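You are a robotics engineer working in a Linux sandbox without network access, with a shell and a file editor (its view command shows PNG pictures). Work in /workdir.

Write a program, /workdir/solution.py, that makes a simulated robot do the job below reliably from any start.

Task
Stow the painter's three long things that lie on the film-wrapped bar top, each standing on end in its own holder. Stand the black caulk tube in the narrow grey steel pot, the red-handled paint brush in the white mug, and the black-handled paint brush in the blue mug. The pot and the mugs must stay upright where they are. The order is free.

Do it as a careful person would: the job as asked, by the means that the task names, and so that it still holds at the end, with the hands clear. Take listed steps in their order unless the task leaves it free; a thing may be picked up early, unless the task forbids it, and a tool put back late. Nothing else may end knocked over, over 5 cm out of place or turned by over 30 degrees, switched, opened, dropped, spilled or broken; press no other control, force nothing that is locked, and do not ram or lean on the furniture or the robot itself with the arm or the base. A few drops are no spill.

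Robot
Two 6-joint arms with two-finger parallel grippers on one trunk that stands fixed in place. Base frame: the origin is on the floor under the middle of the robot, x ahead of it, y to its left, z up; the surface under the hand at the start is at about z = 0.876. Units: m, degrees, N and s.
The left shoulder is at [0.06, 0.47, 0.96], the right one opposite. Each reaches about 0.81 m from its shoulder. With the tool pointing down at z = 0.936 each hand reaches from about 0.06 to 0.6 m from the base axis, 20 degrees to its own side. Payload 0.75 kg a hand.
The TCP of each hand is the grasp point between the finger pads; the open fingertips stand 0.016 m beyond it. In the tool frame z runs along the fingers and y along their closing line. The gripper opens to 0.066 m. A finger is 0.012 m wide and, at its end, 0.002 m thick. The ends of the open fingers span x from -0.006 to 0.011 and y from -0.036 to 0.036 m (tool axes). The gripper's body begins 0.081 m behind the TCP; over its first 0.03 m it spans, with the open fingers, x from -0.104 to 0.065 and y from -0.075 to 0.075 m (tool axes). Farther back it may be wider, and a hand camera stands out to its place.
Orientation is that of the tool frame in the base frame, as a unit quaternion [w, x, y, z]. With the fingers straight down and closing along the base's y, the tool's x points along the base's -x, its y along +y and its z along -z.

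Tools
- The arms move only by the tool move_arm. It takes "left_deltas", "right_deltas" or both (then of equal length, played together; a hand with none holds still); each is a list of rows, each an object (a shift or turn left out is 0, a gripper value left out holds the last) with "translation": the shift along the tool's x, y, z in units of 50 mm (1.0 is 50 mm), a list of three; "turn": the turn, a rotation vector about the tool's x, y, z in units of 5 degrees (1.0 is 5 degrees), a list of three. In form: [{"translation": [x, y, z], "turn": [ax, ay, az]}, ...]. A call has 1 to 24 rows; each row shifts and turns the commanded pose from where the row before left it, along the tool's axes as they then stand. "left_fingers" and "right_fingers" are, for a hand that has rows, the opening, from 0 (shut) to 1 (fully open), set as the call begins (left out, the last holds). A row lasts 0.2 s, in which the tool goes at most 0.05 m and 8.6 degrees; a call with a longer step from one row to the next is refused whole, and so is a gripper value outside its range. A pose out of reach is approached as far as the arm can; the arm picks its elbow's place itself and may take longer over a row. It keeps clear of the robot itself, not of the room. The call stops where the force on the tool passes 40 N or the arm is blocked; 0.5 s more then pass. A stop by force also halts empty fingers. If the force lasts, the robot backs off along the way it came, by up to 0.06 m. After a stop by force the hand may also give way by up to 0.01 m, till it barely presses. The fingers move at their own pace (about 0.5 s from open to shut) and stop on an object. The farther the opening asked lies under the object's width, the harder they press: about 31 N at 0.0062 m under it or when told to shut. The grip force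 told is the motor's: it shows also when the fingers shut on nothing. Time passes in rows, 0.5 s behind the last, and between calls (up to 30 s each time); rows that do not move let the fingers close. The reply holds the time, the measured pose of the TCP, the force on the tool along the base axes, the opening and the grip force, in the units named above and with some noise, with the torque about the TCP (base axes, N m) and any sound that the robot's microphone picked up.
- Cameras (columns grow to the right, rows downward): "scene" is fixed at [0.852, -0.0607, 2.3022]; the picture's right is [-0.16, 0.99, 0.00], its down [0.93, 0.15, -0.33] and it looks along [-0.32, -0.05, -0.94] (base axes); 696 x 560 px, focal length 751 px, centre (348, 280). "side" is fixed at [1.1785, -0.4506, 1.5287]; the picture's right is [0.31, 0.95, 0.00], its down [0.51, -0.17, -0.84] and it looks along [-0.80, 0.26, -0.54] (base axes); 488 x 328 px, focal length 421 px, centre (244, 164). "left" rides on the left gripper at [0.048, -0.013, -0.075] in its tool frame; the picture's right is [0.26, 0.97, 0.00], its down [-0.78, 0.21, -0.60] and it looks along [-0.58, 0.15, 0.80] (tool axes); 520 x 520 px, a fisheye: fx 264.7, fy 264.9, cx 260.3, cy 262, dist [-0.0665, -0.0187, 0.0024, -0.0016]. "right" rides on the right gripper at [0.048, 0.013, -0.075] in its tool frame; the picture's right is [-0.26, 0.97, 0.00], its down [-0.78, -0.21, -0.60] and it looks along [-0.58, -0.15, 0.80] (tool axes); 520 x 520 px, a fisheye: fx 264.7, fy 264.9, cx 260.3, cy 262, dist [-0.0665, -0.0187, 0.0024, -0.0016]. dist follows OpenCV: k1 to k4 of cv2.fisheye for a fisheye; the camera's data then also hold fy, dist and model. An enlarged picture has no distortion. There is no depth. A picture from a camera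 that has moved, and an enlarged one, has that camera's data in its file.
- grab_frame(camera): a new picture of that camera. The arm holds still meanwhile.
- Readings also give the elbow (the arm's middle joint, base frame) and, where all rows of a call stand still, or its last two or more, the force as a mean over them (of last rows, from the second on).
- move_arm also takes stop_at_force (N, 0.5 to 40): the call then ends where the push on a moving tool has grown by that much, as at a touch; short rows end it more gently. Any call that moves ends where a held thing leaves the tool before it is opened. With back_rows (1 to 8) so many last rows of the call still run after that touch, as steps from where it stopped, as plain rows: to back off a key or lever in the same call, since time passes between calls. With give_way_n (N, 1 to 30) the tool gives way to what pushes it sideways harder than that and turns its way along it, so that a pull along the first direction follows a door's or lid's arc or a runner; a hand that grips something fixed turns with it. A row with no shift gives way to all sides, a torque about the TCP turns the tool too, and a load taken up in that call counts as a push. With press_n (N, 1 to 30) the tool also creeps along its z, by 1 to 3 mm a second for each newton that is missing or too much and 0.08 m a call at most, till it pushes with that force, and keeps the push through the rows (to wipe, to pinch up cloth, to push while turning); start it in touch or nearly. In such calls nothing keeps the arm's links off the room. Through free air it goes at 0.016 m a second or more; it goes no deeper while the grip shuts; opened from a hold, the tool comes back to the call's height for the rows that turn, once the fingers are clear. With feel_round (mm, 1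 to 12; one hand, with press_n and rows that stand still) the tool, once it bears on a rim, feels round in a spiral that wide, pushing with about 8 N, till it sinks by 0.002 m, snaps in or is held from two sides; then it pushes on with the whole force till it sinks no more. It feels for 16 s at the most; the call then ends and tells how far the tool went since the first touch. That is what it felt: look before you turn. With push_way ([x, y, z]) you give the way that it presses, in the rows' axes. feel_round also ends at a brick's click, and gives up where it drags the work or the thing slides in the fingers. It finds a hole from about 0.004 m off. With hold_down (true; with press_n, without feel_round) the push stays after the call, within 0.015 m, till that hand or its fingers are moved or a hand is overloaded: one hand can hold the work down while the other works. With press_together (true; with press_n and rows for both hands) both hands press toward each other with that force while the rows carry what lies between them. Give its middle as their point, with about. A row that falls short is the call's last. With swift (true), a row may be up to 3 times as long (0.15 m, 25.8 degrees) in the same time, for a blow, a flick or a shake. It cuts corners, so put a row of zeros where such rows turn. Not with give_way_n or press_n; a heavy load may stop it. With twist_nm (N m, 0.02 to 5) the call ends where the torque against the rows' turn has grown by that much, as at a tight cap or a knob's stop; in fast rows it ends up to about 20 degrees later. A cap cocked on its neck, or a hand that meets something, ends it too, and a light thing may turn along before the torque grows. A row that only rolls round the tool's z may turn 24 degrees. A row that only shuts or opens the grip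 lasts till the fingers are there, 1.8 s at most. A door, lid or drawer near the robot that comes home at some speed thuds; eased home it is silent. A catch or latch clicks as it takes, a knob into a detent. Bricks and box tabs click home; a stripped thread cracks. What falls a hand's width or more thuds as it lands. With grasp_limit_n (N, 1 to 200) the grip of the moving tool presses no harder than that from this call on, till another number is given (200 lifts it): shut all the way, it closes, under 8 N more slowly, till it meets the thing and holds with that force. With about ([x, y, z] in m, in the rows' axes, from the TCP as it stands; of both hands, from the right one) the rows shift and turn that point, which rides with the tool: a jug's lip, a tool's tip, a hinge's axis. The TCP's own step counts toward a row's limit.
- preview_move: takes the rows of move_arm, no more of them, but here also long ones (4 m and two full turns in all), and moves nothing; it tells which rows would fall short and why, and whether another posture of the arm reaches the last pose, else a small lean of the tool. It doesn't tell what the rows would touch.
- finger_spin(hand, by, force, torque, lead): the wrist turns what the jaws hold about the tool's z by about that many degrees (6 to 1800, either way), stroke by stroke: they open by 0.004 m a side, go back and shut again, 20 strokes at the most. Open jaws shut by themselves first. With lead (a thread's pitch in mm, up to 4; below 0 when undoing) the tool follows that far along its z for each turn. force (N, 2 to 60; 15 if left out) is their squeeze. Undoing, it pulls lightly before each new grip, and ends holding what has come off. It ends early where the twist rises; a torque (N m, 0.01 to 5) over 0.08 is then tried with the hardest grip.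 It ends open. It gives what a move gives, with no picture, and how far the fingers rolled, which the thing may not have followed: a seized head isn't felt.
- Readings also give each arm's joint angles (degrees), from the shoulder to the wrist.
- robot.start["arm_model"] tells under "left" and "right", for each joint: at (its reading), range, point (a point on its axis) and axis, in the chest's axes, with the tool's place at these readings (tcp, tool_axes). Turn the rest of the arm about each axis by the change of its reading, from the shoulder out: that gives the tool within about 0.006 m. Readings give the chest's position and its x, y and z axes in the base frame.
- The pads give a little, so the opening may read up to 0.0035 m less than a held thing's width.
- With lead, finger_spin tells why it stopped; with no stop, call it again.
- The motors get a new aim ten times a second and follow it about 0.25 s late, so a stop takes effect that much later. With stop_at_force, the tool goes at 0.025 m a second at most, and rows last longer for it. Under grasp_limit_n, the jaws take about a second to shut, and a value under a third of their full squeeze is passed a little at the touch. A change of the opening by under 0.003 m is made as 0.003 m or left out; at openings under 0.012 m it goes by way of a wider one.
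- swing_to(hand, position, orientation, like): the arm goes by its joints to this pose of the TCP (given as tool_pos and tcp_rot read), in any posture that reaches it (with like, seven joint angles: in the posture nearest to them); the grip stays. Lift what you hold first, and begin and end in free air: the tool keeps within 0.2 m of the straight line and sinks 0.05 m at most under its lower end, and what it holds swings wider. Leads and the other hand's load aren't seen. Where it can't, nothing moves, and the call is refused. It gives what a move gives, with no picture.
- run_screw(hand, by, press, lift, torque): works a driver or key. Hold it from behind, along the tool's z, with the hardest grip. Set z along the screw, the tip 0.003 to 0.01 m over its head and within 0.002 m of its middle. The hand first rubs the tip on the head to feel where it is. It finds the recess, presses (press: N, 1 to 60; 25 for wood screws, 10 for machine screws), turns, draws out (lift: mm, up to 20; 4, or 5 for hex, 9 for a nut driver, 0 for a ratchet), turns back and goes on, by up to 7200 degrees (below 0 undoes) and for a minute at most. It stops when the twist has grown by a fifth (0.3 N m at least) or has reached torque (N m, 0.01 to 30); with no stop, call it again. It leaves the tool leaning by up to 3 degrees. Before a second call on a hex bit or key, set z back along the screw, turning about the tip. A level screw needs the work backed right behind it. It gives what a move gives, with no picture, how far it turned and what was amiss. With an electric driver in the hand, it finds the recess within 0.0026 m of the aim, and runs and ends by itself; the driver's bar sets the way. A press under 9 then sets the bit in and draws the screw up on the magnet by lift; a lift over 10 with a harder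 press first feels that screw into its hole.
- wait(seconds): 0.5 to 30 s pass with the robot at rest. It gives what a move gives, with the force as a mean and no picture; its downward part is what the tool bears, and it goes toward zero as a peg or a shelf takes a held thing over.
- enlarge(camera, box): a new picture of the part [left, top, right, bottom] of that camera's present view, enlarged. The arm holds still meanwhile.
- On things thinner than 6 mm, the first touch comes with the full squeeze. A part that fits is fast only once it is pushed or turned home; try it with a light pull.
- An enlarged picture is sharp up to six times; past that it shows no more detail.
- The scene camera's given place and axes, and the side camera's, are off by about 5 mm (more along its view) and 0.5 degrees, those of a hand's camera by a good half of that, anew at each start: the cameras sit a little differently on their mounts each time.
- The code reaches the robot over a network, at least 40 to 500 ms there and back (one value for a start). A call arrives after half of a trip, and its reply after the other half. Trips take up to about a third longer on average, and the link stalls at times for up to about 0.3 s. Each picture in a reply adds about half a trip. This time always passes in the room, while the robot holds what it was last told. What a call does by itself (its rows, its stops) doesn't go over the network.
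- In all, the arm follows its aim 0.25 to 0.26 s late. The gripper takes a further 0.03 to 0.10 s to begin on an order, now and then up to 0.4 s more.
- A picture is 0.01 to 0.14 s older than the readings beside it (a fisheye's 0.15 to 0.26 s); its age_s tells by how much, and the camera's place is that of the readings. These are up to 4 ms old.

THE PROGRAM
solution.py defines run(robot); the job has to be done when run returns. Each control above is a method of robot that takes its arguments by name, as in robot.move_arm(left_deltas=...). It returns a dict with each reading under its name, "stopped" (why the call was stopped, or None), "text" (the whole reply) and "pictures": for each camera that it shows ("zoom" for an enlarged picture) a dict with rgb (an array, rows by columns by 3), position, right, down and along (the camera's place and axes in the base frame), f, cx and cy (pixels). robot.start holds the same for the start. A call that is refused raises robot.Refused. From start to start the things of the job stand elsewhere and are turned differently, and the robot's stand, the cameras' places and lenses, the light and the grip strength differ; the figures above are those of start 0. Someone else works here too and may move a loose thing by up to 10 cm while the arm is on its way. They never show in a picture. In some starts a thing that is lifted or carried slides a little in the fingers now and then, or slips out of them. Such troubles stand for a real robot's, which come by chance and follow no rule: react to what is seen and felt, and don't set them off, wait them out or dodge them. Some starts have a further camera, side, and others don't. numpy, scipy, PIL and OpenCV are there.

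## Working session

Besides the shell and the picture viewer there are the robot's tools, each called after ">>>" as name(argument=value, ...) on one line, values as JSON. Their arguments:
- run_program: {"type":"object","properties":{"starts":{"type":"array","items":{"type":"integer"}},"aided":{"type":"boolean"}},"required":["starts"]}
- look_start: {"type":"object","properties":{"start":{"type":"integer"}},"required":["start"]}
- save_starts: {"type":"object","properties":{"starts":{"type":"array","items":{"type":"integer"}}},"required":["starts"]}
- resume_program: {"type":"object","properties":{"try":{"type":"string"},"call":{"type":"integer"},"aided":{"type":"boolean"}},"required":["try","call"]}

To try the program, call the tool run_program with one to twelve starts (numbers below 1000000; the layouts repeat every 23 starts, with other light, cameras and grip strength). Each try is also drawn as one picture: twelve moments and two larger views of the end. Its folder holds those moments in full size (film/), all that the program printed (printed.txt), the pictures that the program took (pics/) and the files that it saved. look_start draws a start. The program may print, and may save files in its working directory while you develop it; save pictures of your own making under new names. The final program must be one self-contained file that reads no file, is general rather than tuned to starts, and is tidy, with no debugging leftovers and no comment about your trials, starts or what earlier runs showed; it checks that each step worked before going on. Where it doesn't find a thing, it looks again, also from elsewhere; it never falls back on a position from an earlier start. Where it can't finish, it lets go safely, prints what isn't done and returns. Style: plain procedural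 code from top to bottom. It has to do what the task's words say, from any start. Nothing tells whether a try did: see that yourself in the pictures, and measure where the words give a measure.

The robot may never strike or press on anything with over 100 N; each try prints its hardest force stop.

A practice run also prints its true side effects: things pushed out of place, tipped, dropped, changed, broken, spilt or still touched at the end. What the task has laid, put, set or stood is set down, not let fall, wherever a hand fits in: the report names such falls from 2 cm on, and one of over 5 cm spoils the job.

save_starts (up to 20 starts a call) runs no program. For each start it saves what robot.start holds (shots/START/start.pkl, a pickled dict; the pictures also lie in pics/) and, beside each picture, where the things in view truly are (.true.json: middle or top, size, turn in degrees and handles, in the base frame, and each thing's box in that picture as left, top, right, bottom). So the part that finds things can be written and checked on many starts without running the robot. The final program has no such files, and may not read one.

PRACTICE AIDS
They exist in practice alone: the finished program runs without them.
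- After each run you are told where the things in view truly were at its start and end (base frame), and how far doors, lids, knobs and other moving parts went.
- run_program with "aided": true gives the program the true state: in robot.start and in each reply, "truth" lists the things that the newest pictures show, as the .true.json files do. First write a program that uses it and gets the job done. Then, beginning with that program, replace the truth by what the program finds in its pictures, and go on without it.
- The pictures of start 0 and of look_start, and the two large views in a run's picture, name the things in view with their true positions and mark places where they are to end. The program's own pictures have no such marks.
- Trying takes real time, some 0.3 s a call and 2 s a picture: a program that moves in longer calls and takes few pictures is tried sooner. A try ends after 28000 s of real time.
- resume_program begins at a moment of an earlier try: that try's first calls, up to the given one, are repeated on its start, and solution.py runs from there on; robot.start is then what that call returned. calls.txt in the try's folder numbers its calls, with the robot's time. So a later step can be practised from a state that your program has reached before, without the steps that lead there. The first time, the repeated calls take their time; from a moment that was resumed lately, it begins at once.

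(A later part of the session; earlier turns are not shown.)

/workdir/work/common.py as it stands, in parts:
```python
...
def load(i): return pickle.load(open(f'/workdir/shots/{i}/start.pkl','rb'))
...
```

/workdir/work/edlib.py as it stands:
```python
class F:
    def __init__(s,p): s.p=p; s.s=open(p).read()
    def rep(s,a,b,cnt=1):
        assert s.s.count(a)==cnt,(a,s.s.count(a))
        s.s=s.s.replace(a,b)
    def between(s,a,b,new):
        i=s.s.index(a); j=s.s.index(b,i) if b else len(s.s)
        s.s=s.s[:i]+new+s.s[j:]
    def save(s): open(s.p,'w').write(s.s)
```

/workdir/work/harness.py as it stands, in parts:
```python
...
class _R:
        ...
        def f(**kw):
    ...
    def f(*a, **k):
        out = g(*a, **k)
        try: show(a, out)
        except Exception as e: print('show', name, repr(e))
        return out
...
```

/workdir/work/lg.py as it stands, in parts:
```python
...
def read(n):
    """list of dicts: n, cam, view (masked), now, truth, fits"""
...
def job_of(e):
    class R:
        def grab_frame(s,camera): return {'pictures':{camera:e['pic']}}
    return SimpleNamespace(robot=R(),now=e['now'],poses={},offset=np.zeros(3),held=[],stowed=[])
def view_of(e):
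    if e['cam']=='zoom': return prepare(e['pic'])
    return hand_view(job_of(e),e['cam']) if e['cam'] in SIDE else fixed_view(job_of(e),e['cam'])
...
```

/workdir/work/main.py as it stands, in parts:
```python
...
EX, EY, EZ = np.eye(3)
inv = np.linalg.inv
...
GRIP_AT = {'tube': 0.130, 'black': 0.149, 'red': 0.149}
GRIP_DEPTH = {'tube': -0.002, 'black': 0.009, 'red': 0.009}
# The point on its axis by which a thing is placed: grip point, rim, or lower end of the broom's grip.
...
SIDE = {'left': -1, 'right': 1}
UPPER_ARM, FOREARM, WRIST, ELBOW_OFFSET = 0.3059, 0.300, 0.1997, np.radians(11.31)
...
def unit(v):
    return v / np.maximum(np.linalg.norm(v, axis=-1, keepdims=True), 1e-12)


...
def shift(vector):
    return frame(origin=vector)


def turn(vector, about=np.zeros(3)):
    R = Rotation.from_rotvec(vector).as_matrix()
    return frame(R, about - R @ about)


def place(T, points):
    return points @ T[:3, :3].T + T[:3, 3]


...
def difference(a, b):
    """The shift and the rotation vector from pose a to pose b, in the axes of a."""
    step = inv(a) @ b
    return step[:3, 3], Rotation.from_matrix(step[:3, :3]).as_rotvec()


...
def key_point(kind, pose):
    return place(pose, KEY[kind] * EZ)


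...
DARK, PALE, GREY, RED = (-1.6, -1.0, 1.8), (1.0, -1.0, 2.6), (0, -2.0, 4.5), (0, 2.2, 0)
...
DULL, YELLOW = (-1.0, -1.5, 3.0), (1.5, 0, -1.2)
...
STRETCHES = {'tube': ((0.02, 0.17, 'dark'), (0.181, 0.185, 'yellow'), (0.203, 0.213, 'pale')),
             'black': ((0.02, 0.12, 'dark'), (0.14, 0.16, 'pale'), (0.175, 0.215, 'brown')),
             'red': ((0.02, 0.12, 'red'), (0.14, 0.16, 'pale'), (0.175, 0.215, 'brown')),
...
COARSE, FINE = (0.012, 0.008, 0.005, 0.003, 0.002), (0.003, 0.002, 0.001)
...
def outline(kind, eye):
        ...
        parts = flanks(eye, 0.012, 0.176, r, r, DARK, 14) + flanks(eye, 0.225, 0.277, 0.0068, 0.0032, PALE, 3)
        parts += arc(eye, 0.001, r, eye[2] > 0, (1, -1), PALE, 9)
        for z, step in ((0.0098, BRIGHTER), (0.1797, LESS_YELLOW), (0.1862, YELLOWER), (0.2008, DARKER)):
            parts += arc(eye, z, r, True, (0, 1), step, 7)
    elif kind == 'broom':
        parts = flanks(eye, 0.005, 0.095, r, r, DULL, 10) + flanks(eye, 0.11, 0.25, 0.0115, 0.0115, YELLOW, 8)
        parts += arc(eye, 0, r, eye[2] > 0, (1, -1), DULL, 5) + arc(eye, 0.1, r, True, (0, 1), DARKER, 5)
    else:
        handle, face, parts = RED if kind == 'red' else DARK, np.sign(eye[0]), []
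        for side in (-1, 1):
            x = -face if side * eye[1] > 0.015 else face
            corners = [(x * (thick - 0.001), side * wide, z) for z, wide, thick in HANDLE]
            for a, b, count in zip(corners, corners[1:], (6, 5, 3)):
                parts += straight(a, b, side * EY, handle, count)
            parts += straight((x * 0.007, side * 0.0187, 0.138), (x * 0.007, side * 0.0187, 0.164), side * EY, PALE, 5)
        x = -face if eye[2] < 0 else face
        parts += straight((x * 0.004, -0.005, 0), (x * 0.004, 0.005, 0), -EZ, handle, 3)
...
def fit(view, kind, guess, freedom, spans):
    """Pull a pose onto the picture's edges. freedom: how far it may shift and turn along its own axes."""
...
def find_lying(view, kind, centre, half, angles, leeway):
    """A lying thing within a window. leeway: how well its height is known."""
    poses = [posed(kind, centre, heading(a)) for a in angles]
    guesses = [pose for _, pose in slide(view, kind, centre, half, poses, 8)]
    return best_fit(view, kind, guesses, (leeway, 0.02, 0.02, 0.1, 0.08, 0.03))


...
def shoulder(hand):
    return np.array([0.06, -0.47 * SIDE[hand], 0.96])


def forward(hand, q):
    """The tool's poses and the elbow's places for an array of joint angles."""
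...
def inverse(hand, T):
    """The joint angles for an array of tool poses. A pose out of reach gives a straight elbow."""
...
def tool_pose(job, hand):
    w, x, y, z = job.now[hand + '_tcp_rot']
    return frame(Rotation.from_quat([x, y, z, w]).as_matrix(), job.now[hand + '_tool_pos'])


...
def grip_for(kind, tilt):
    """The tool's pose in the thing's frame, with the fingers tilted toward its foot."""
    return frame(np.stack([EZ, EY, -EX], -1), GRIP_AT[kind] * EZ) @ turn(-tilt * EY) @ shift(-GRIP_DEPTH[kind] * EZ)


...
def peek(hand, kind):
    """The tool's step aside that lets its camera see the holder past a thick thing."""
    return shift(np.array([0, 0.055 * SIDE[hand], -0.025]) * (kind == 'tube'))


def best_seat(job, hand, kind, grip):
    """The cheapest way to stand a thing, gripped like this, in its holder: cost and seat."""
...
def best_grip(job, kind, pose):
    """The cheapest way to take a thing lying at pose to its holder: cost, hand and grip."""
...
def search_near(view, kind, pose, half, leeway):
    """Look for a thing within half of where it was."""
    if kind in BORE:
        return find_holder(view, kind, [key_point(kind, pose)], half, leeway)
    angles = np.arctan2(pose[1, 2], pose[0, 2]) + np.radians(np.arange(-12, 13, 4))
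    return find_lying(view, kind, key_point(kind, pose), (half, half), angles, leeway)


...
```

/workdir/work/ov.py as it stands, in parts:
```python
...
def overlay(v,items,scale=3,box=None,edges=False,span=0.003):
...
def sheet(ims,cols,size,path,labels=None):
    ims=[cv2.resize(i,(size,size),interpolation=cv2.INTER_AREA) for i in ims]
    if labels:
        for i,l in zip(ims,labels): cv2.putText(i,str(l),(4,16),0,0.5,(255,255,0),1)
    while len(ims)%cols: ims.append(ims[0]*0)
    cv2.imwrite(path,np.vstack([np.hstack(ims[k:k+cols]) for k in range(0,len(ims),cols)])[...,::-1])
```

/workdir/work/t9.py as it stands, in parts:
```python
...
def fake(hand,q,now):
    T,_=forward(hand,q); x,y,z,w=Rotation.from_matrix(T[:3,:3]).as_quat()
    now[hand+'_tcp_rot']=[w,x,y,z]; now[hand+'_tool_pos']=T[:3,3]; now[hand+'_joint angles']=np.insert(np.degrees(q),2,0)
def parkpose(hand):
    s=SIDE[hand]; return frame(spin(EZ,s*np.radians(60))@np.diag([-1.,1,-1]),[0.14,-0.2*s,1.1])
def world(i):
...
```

```bash
cd /workdir/work; cat > sim1.py <<'E'
from t9 import *
import pickle,os
if not os.path.exists('seats.pkl'):
    out=[]
    for i in range(23):
        P,o=world(i); job=SimpleNamespace(now={},poses=P)
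        for h in SIDE: fake(h,inverse(h,parkpose(h)),job.now)
        c,h,g=best_grip(job,'tube',P['tube']); c2,seat=best_seat(job,h,'tube',g)
        out.append((h,g,P['pot']@seat@g))
        print(i,np.degrees(inverse(h,shift(0.126*EZ)@out[-1][2])).round(),np.degrees(inverse(h,out[-1][2])).round())
    pickle.dump(out,open('seats.pkl','wb'))
S=pickle.load(open('seats.pkl','rb'))
D=np.radians([0.2,1.45,0.75,0.25,0.35,0.45]); SIG=np.radians([0.02,0.07,0.13,0.1,0.12,0.2])
class Arm:
    def __init__(s,h,T,rng):
        s.h=h; s.rng=rng; s.q=inverse(h,T); s.c=forward(h,s.q+D*rng.uniform(-1,1,6))[0]; s.n=0; s.tr=[]
    def pose(s): return forward(s.h,s.q)[0]
    def move(s,goal):
        s.c=s.c@inv(s.pose())@goal; c=inverse(s.h,s.c); s.q=s.q+SIG*s.rng.standard_normal(6)
        lag=c-s.q; s.q=np.where(abs(lag)>D,c-np.sign(lag)*D*s.rng.uniform(0.6,1.05,6),s.q); s.n+=1; s.tr.append(s.pose())
def sinkA(a,goal,tol,tip):
    trail=0
    for _ in range(50):
        tool=a.pose(); miss=place(goal,tip)-place(tool,tip); aside=np.linalg.norm(miss[:2])
        if aside<tol and -miss[2]<0.002+trail/5 or trail>0.038: break
        step=np.clip(miss[2]-0.002,-4*tol,0)*(aside<1.5*tol)
        a.move(shift((step-miss[2])*EZ)@goal); trail=max(trail-step+(a.pose()-tool)[2,3],0)
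    return -miss[2]
def mk(gr,gl,hold_,wrist,k=4):
  def sinkB(a,goal,tol,tip):
    trail=0; level=None
    for _ in range(50):
        tool=a.pose(); foot=place(tool,tip); miss=place(goal,tip)-foot; aside=np.linalg.norm(miss[:2])
        if aside<tol and -miss[2]<0.002+trail/5 or trail>0.038: break
        if level is None: level=miss[2]
        if aside<1.5*tol: level=min(miss[2]+k*tol,0.002)
        step=np.clip(miss[2]-level,-k*tol,k*tol)
        if not hold_: step=min(step,0)*(aside<1.5*tol)
        w=tool[:3,:3]@difference(tool,goal)[1]
        aim=turn(gr*w,foot)@tool
        lat=gl*miss*[1,1,0]
        if wrist:
            c=place(tool,-WRIST*EZ); r=foot-c
            rad=unit((foot-shoulder(a.h))*[1,1,0]); e=(lat@rad)*wrist
            # turn about the wrist's centre
            ww=np.cross(r,rad); ww=ww*e/(np.cross(ww,r)@rad)
            aim=turn(ww,c)@aim; lat=lat-np.cross(ww,r)*[1,1,0]
        a.move(shift(lat+step*EZ)@aim); trail=max(trail-step+(a.pose()-tool)[2,3],0)
    return -miss[2]
  return sinkB
def test(f,name,tol=0.0012):
    rng=np.random.default_rng(0); E=[];N=[];bl=0;T=[];E2=[]
    for h,g,seated in S*8:
        tip=inv(g)[:3,3]; over=shift(0.14*EZ)@seated
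        a=Arm(h,over@peek(h,'tube'),rng); z0=place(seated,tip)
        for gap,t in ((0.03,0.002),(0.012,tol),(-0.015,tol),(-0.05,0.002)):
            s=f(a,shift((0.096+gap)*EZ)@seated,t,tip); bl+=s>0.01
        p=np.array([place(x,tip)-z0 for x in a.tr]); i=np.argmax(p[:,2]<0.096); t=(p[i-1,2]-0.096)/(p[i-1,2]-p[i,2])
        E.append(np.linalg.norm((p[i-1]*(1-t)+p[i]*t)[:2])); N.append(a.n); T.append(np.linalg.norm(difference(a.tr[i],seated)[1])); E2.append(np.linalg.norm(p[i:,:2],axis=1).max())
    print(name,'err at rim mm',np.round(np.percentile(E,[50,90,97,100])*1000,1),'inside',np.round(np.percentile(E2,[50,90])*1000,1),'calls',np.round(np.percentile(N,[50,90])),'tilt',np.round(np.degrees(np.percentile(T,[50,95])),1),'blocked',bl,flush=True)
if __name__=='__main__':
    test(sinkA,'A')
    for gr,gl,ho,wr in [(1,1,1,0),(0.5,1,1,0),(0.3,1,1,0),(0.3,1,0,0),(0.3,0.7,1,0),(0.3,0.7,1,1),(0.3,1,1,1),(0.5,1,1,0.5),(0.3,1,0,1)]: test(mk(gr,gl,ho,wr),str((gr,gl,ho,wr)))
E
OMP_NUM_THREADS=1 python3 sim1.py
```

```text
0 [ 14.   9.  92. -76.  83. -80.] [ 14.  18. 105. -80.  78. -58.]
1 [ 26.  34.  54. -75.  83. -94.] [ 26.  38.  71. -78.  78. -73.]
2 [ 25.  37.  49. -73.  75. -99.] [ 25.  40.  67. -80.  70. -77.]
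3 [ 30.   4.  99. -75.  86. -77.] [ 30.  14. 112. -78.  81. -55.]
4 [ 47.  34.  53. -75.  95. -91.] [ 47.  39.  70. -74.  90. -71.]
5 [ 28.  17.  87. -86.  87. -76.] [ 28.  27.  98. -87.  86. -55.]
6 [ 36.  38.  46. -73.  78. -99.] [ 36.  41.  65. -79.  72. -77.]
7 [  32.   39.   44.  -73.   75. -101.] [ 32.  42.  63. -79.  69. -79.]
8 [ 38.  32.  56. -75.  91. -91.] [ 38.  37.  73. -76.  85. -71.]
9 [ 27.  28.  63. -75.  83. -90.] [ 27.  34.  78. -78.  78. -70.]
10 [ 31.  36.  51. -74.  76. -98.] [ 31.  40.  68. -80.  71. -76.]
11 [ 43.  32.  63. -84.  99. -84.] [ 43.  40.  75. -82.  96. -64.]
12 [ 39.  25.  75. -84.  94. -80.] [ 39.  34.  86. -83.  92. -60.]
13 [ 39.  25.  75. -84.  94. -80.] [ 39.  34.  86. -83.  92. -60.]
14 [ 43.  32.  63. -84.  99. -84.] [ 43.  40.  75. -82.  96. -64.]
15 [ 22.  26.  68. -75.  82. -89.] [ 22.  32.  82. -79.  77. -68.]
16 [ 27.  33.  56. -75.  84. -93.] [ 27.  37.  72. -78.  79. -73.]
17 [ 39.  25.  75. -84.  94. -80.] [ 39.  34.  86. -83.  92. -60.]
18 [ 34.  37.  48. -73.  76. -99.] [ 34.  41.  66. -80.  71. -77.]
19 [ 33.  29.  62. -75.  89. -89.] [ 33.  34.  78. -76.  84. -69.]
20 [ 36.  30.  61. -75.  92. -89.] [ 36.  35.  76. -75.  86. -69.]
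21 [ 36.  33.  56. -75.  89. -92.] [ 36.  37.  72. -76.  83. -71.]Traceback (most recent call last):
  File "/workdir/work/sim1.py", line 8, in <module>
    c,h,g=best_grip(job,'tube',P['tube']); c2,seat=best_seat(job,h,'tube',g)
          ~~~~~~~~~^^^^^^^^^^^^^^^^^^^^^^
  File "/workdir/work/main.py", line 581, in best_grip
    cost += best_seat(job, hand, kind, grip)[0]
            ~~~~~~~~~^^^^^^^^^^^^^^^^^^^^^^^
  File "/workdir/work/main.py", line 566, in best_seat
    seated = shift(job.poses[holder][:3, 3]) @ seats @ grip
                   ~~~~~~~~~^^^^^^^^
KeyError: 'pot'
```

```bash
cd /workdir/work; sed -i 's/for i in range(23):/for i in range(22):/' sim1.py; OMP_NUM_THREADS=1 python3 sim1.py | tail -10
```

```text
A err at rim mm [0.6 1.  1.2 1.6] inside [1.5 2. ] calls [20. 22.] tilt [0.3 0.7] blocked 0
(1, 1, 1, 0) err at rim mm [0.5 1.  1.2 1.5] inside [1.4 2. ] calls [20. 22.] tilt [0.2 0.6] blocked 0
(0.5, 1, 1, 0) err at rim mm [0.5 0.9 1.2 1.4] inside [1.3 1.8] calls [19. 21.] tilt [0.3 0.8] blocked 0
(0.3, 1, 1, 0) err at rim mm [0.5 1.  1.3 2. ] inside [1.3 1.9] calls [20. 22.] tilt [0.3 0.9] blocked 0
(0.3, 1, 0, 0) err at rim mm [0.5 0.9 1.4 2.1] inside [1.4 1.7] calls [20. 22.] tilt [0.3 0.9] blocked 0
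(0.3, 0.7, 1, 0) err at rim mm [0.5 1.  1.2 1.4] inside [1.2 1.6] calls [20. 22.] tilt [0.2 0.6] blocked 0
(0.3, 0.7, 1, 1) err at rim mm [0.8 1.6 2.1 2.7] inside [1.4 2.2] calls [24. 28.] tilt [0.4 0.7] blocked 35
(0.3, 1, 1, 1) err at rim mm [0.7 1.4 1.9 3. ] inside [1.4 2.2] calls [23. 29.] tilt [0.4 0.8] blocked 42
(0.5, 1, 1, 0.5) err at rim mm [0.5 0.9 1.1 1.8] inside [1.3 1.7] calls [21. 23.] tilt [0.2 0.6] blocked 12
(0.3, 1, 0, 1) err at rim mm [0.6 1.2 1.4 2.1] inside [1.3 1.8] calls [25. 31.] tilt [0.3 0.8] blocked 50
```

```bash
cd /workdir/work; cat > ed3.py <<'E'
from edlib import F
f=F('main.py')
f.rep("handle, face, parts = RED if kind == 'red' else DARK,","handle, face, parts = RED if kind == 'red' else DULL,")
f.rep("'black': ((0.02, 0.12, 'dark')","'black': ((0.02, 0.12, 'grey')")
f.rep("(leeway, 0.02, 0.02, 0.1, 0.08, 0.03))","(leeway, 0.02, 0.02, 0.1, 0.08, 8 * leeway))")
f.rep("'black': 0.009, 'red': 0.009}","'black': 0.007, 'red': 0.007}")
f.save()
E
python3 ed3.py; (OMP_NUM_THREADS=1 python3 t7.py scene 0 12 > o1.txt &  OMP_NUM_THREADS=1 python3 t7.py scene 12 24 > o2.txt; wait); cat o1.txt o2.txt; python3 - <<'E'
from lg import *
E={e['n']:e for e in read(11)}
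ims=[]
for n in (77,80):
    e=E[n]; v=view_of(e); p0=e['fits'][0][3]
    s,p=search_near(v,'black',shift([0.004,-0.005,0])@p0,0.025,0.012); print(s,key_point('black',p),p[:3,:3].round(3))
    ims.append(overlay(v,[('black',p)],3,'auto'))
sheet(ims,2,800,'a.png')
E
```

```text
 0 blue 0.77   5 (0.49)| white 0.89   4 (0.51)| pot 0.84   5 (0.38)| tube 0.79   6 (0.29)| red 0.92   5 (0.18)| black 0.70   4 (0.25)|  8.5
 1 blue 0.78  11 (0.41)| white 0.76   6 (0.38)| pot 0.72   9 (0.44)| tube 0.61  13 (0.23)| red 0.86   9 (0.16)| black 0.63  10 (0.36)|  8.7
 2 blue 0.74   4 (0.44)| white 0.81   5 (0.39)| pot 0.80   5 (0.44)| tube 0.74   6 (0.29)| red 0.92   5 (0.15)| black 0.69   5 (0.44)|  8.2
 3 blue 0.73  16 (0.45)| white 0.79  16 (0.42)| pot 0.84  16 (0.32)| tube 0.74  18 (0.26)| red 0.90  19 (0.15)| black 0.71  19 (0.41)|  8.1
 4 blue 0.80  11 (0.44)| white 0.75   7 (0.39)| pot 0.67   5 (0.46)| tube 0.64   7 (0.28)| red 0.87  10 (0.11)| black 0.64  11 (0.27)|  8.5
 5 blue 0.79   5 (0.46)| white 0.82   5 (0.38)| pot 0.81   6 (0.42)| tube 0.71   4 (0.28)| red 0.92   6 (0.15)| black 0.69   5 (0.30)|  8.8
 6 blue 0.80  18 (0.42)| white 0.77   0 (0.40)| pot 0.73  15 (0.38)| tube 0.68  24 (0.30)| red 0.88  23 (0.25)| black 0.68  21 (0.40)|  8.2
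 7 blue 0.79  10 (0.43)| white 0.79   0 (0.42)| pot 0.77   6 (0.39)| tube 0.73  11 (0.18)| red 0.90  11 (0.21)| black 0.70  10 (0.47)|  8.3
 8 blue 0.70   2 (0.40)| white 0.79   0 (0.39)| pot 0.76   6 (0.33)| tube 0.75   8 (0.25)| red 0.89   7 (0.15)| black 0.70   5 (0.43)|  8.4
 9 blue 0.78  11 (0.49)| white 0.84   8 (0.44)| pot 0.84  13 (0.38)| tube 0.72  13 (0.14)| red 0.89  15 (0.18)| black 0.72  10 (0.27)|  8.6
10 blue 0.78   9 (0.47)| white 0.81  10 (0.40)| pot 0.77   9 (0.35)| tube 0.78  10 (0.41)| red 0.90   9 (0.14)| black 0.74  10 (0.43)|  8.5
11 blue 0.78   8 (0.45)| white 0.82   9 (0.36)| pot 0.77  11 (0.37)| tube 0.72  10 (0.27)| red 0.34  11 (0.15)| black 0.68   9 (0.35)|  8.8
12 blue 0.78  16 (0.44)| white 0.77  12 (0.38)| pot 0.74  12 (0.39)| tube 0.72  14 (0.27)| red 0.91  15 (0.13)| black 0.66  15 (0.39)|  8.5
13 blue 0.73   5 (0.46)| white 0.84   4 (0.39)| pot 0.81   0 (0.33)| tube 0.74   3 (0.41)| red 0.90  10 (0.14)| black 0.70   2 (0.34)|  8.5
14 blue 0.81  12 (0.43)| white 0.78   0 (0.39)| pot 0.75  10 (0.39)| tube 0.66  13 (0.28)| red 0.87  11 (0.15)| black 0.65  11 (0.41)|  8.2
15 blue 0.83   6 (0.48)| white 0.78   5 (0.48)| pot 0.82   5 (0.41)| tube 0.78   3 (0.23)| red 0.91   7 (0.14)| black 0.69   6 (0.36)|  7.6
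16 blue 0.74   5 (0.42)| white 0.80  12 (0.49)| pot 0.74   5 (0.34)| tube 0.73   9 (0.27)| red 0.86  16 (0.15)| black 0.72  10 (0.44)|  8.4
17 blue 0.73  15 (0.46)| white 0.81  17 (0.39)| pot 0.79  17 (0.41)| tube 0.70  18 (0.25)| red 0.90  20 (0.14)| black 0.69  16 (0.35)|  8.6
18 blue 0.73  19 (0.41)| white 0.81  24 (0.45)| pot 0.77  23 (0.38)| tube 0.77  23 (0.45)| red 0.91  25 (0.15)| black 0.73  21 (0.44)|  8.1
19 blue 0.77  11 (0.39)| white 0.75   9 (0.31)| pot 0.60   8 (0.33)| tube 0.67  12 (0.27)| red 0.88  12 (0.25)| black 0.64  12 (0.37)|  8.4
20 blue 0.81  20 (0.39)| white 0.72  19 (0.38)| pot 0.71  16 (0.35)| tube 0.63  18 (0.47)| red 0.68  19 (0.27)| black 0.43 498!(0.43)|  8.1
21 blue 0.73  27 (0.41)| white 0.70  27 (0.39)| pot 0.78  18 (0.45)| tube 0.72  23 (0.40)| red 0.90  27 (0.14)| black 0.71  26 (0.46)|  8.7
22 blue 0.70  14 (0.40)| white 0.71  12 (0.43)| pot 0.89   0 (0.43)| tube 0.80  10 (0.22)| red 0.91  17 (0.16)| black 0.73  14 (0.40)|  8.8
23 blue 0.77  12 (0.47)| white 0.80   0 (0.35)| pot 0.78   0 (0.38)| tube 0.63  14 (0.27)| red 0.89  13 (0.20)| black 0.68  12 (0.29)|  8.8
0.5612679803503321 [0.39133955 0.05551983 0.89196874] [[ 0.049  0.086 -0.995]
 [ 0.043  0.995  0.088]
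 [ 0.998 -0.047  0.045]]
0.5128141316677054 [0.39516301 0.06079436 0.88934785] [[ 0.039  0.076 -0.996]
 [ 0.082  0.993  0.079]
 [ 0.996 -0.085  0.033]]
```

View /workdir/work/a.png

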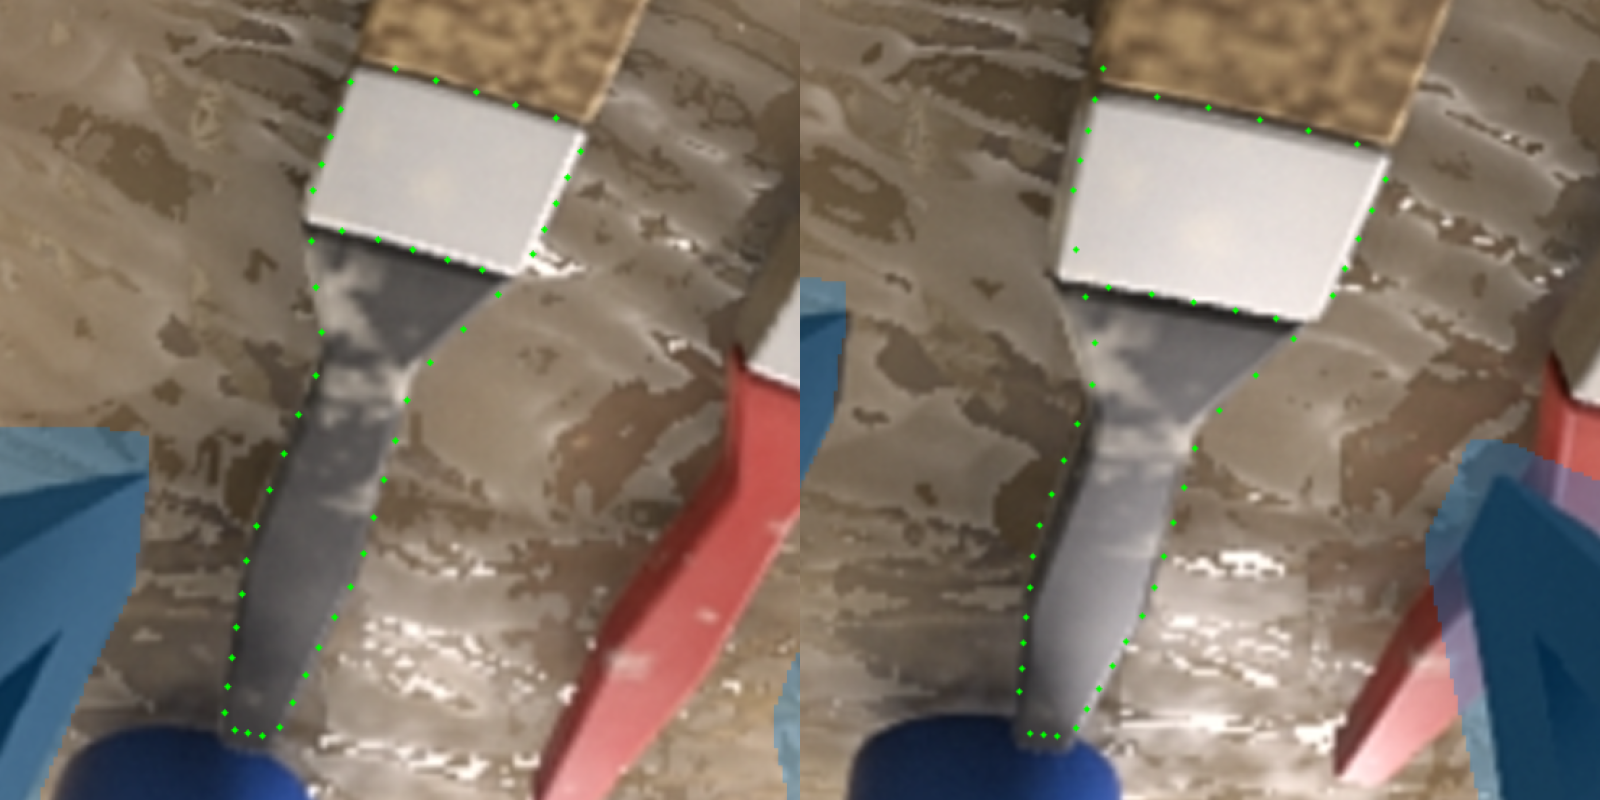

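```bash
cd /workdir/work; cat > h2.py <<'E'
from lg import *
r,n,hand,kind=int(sys.argv[1]),int(sys.argv[2]),sys.argv[3],sys.argv[4]
E={e['n']:e for e in read(r)}
e=E[n]; v=view_of(e); job=job_of(e); tool=tool_pose(job,hand); grip=grip_for(kind,np.radians(15))
res=[]
for swing in np.arange(-36,37,6):
    for slid in (-0.03,-0.015,0,0.015,0.03):
        s,p=fit(v,kind,tool@turn(np.radians(swing)*EY)@inv(grip)@shift(slid*EZ),np.array((0.004, 0.003, 0.008, 0.02, 0.08, 0.02)),COARSE)
        res.append((s,p,swing,slid))
res.sort(key=lambda r:-r[0])
for s,p,swing,slid in res[:12]:
    g=inv(p)@tool; print(swing,slid,'%.2f'%s,np.round(g[:3,3]*1000,1),'tilt %.1f side %.1f'%(np.degrees(np.arcsin(-g[2,2])),np.degrees(np.arcsin(g[2,1]))))
ims=[overlay(v,[(kind,res[0][1],(255,0,255))],2)]
if n+1 in E and E[n+1]['cam']=='zoom': ims.append(overlay(view_of(E[n+1]),[(kind,res[0][1],(255,0,255))]+[(f[1],f[3]) for f in E[n+1]['fits']],2))
sheet(ims,2,900,'a.png')
E
python3 h2.py 11 21 right tube
```

```text
6 0.015 0.27 [ -1.9   1.4 125.5] tilt 19.5 side -0.0
12 0 0.26 [  0.5   1.5 124.3] tilt 22.2 side -0.0
6 0 0.26 [ -0.6   0.9 127.9] tilt 17.2 side -0.2
12 0.015 0.25 [  0.2   1.1 123.2] tilt 23.1 side 0.1
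18 0.015 0.23 [ -0.5   1.2 122. ] tilt 24.1 side -0.1
30 0.015 0.22 [ -5.8  -2.5 111. ] tilt 44.8 side -1.5
-30 0.015 0.21 [ -7.2   5.3 106.7] tilt -10.9 side 1.2
6 0.03 0.21 [ 0.8  1.9 99.4] tilt 19.0 side -0.1
36 0.015 0.21 [ -5.4  -0.4 113.9] tilt 47.1 side -0.4
24 0.015 0.21 [ -2.5   2.4 116.1] tilt 30.2 side -1.6
36 0 0.21 [ -4.8   0.3 129.1] tilt 47.9 side -0.2
-30 0.03 0.20 [-3.6  4.  99.3] tilt -14.8 side 1.8
```

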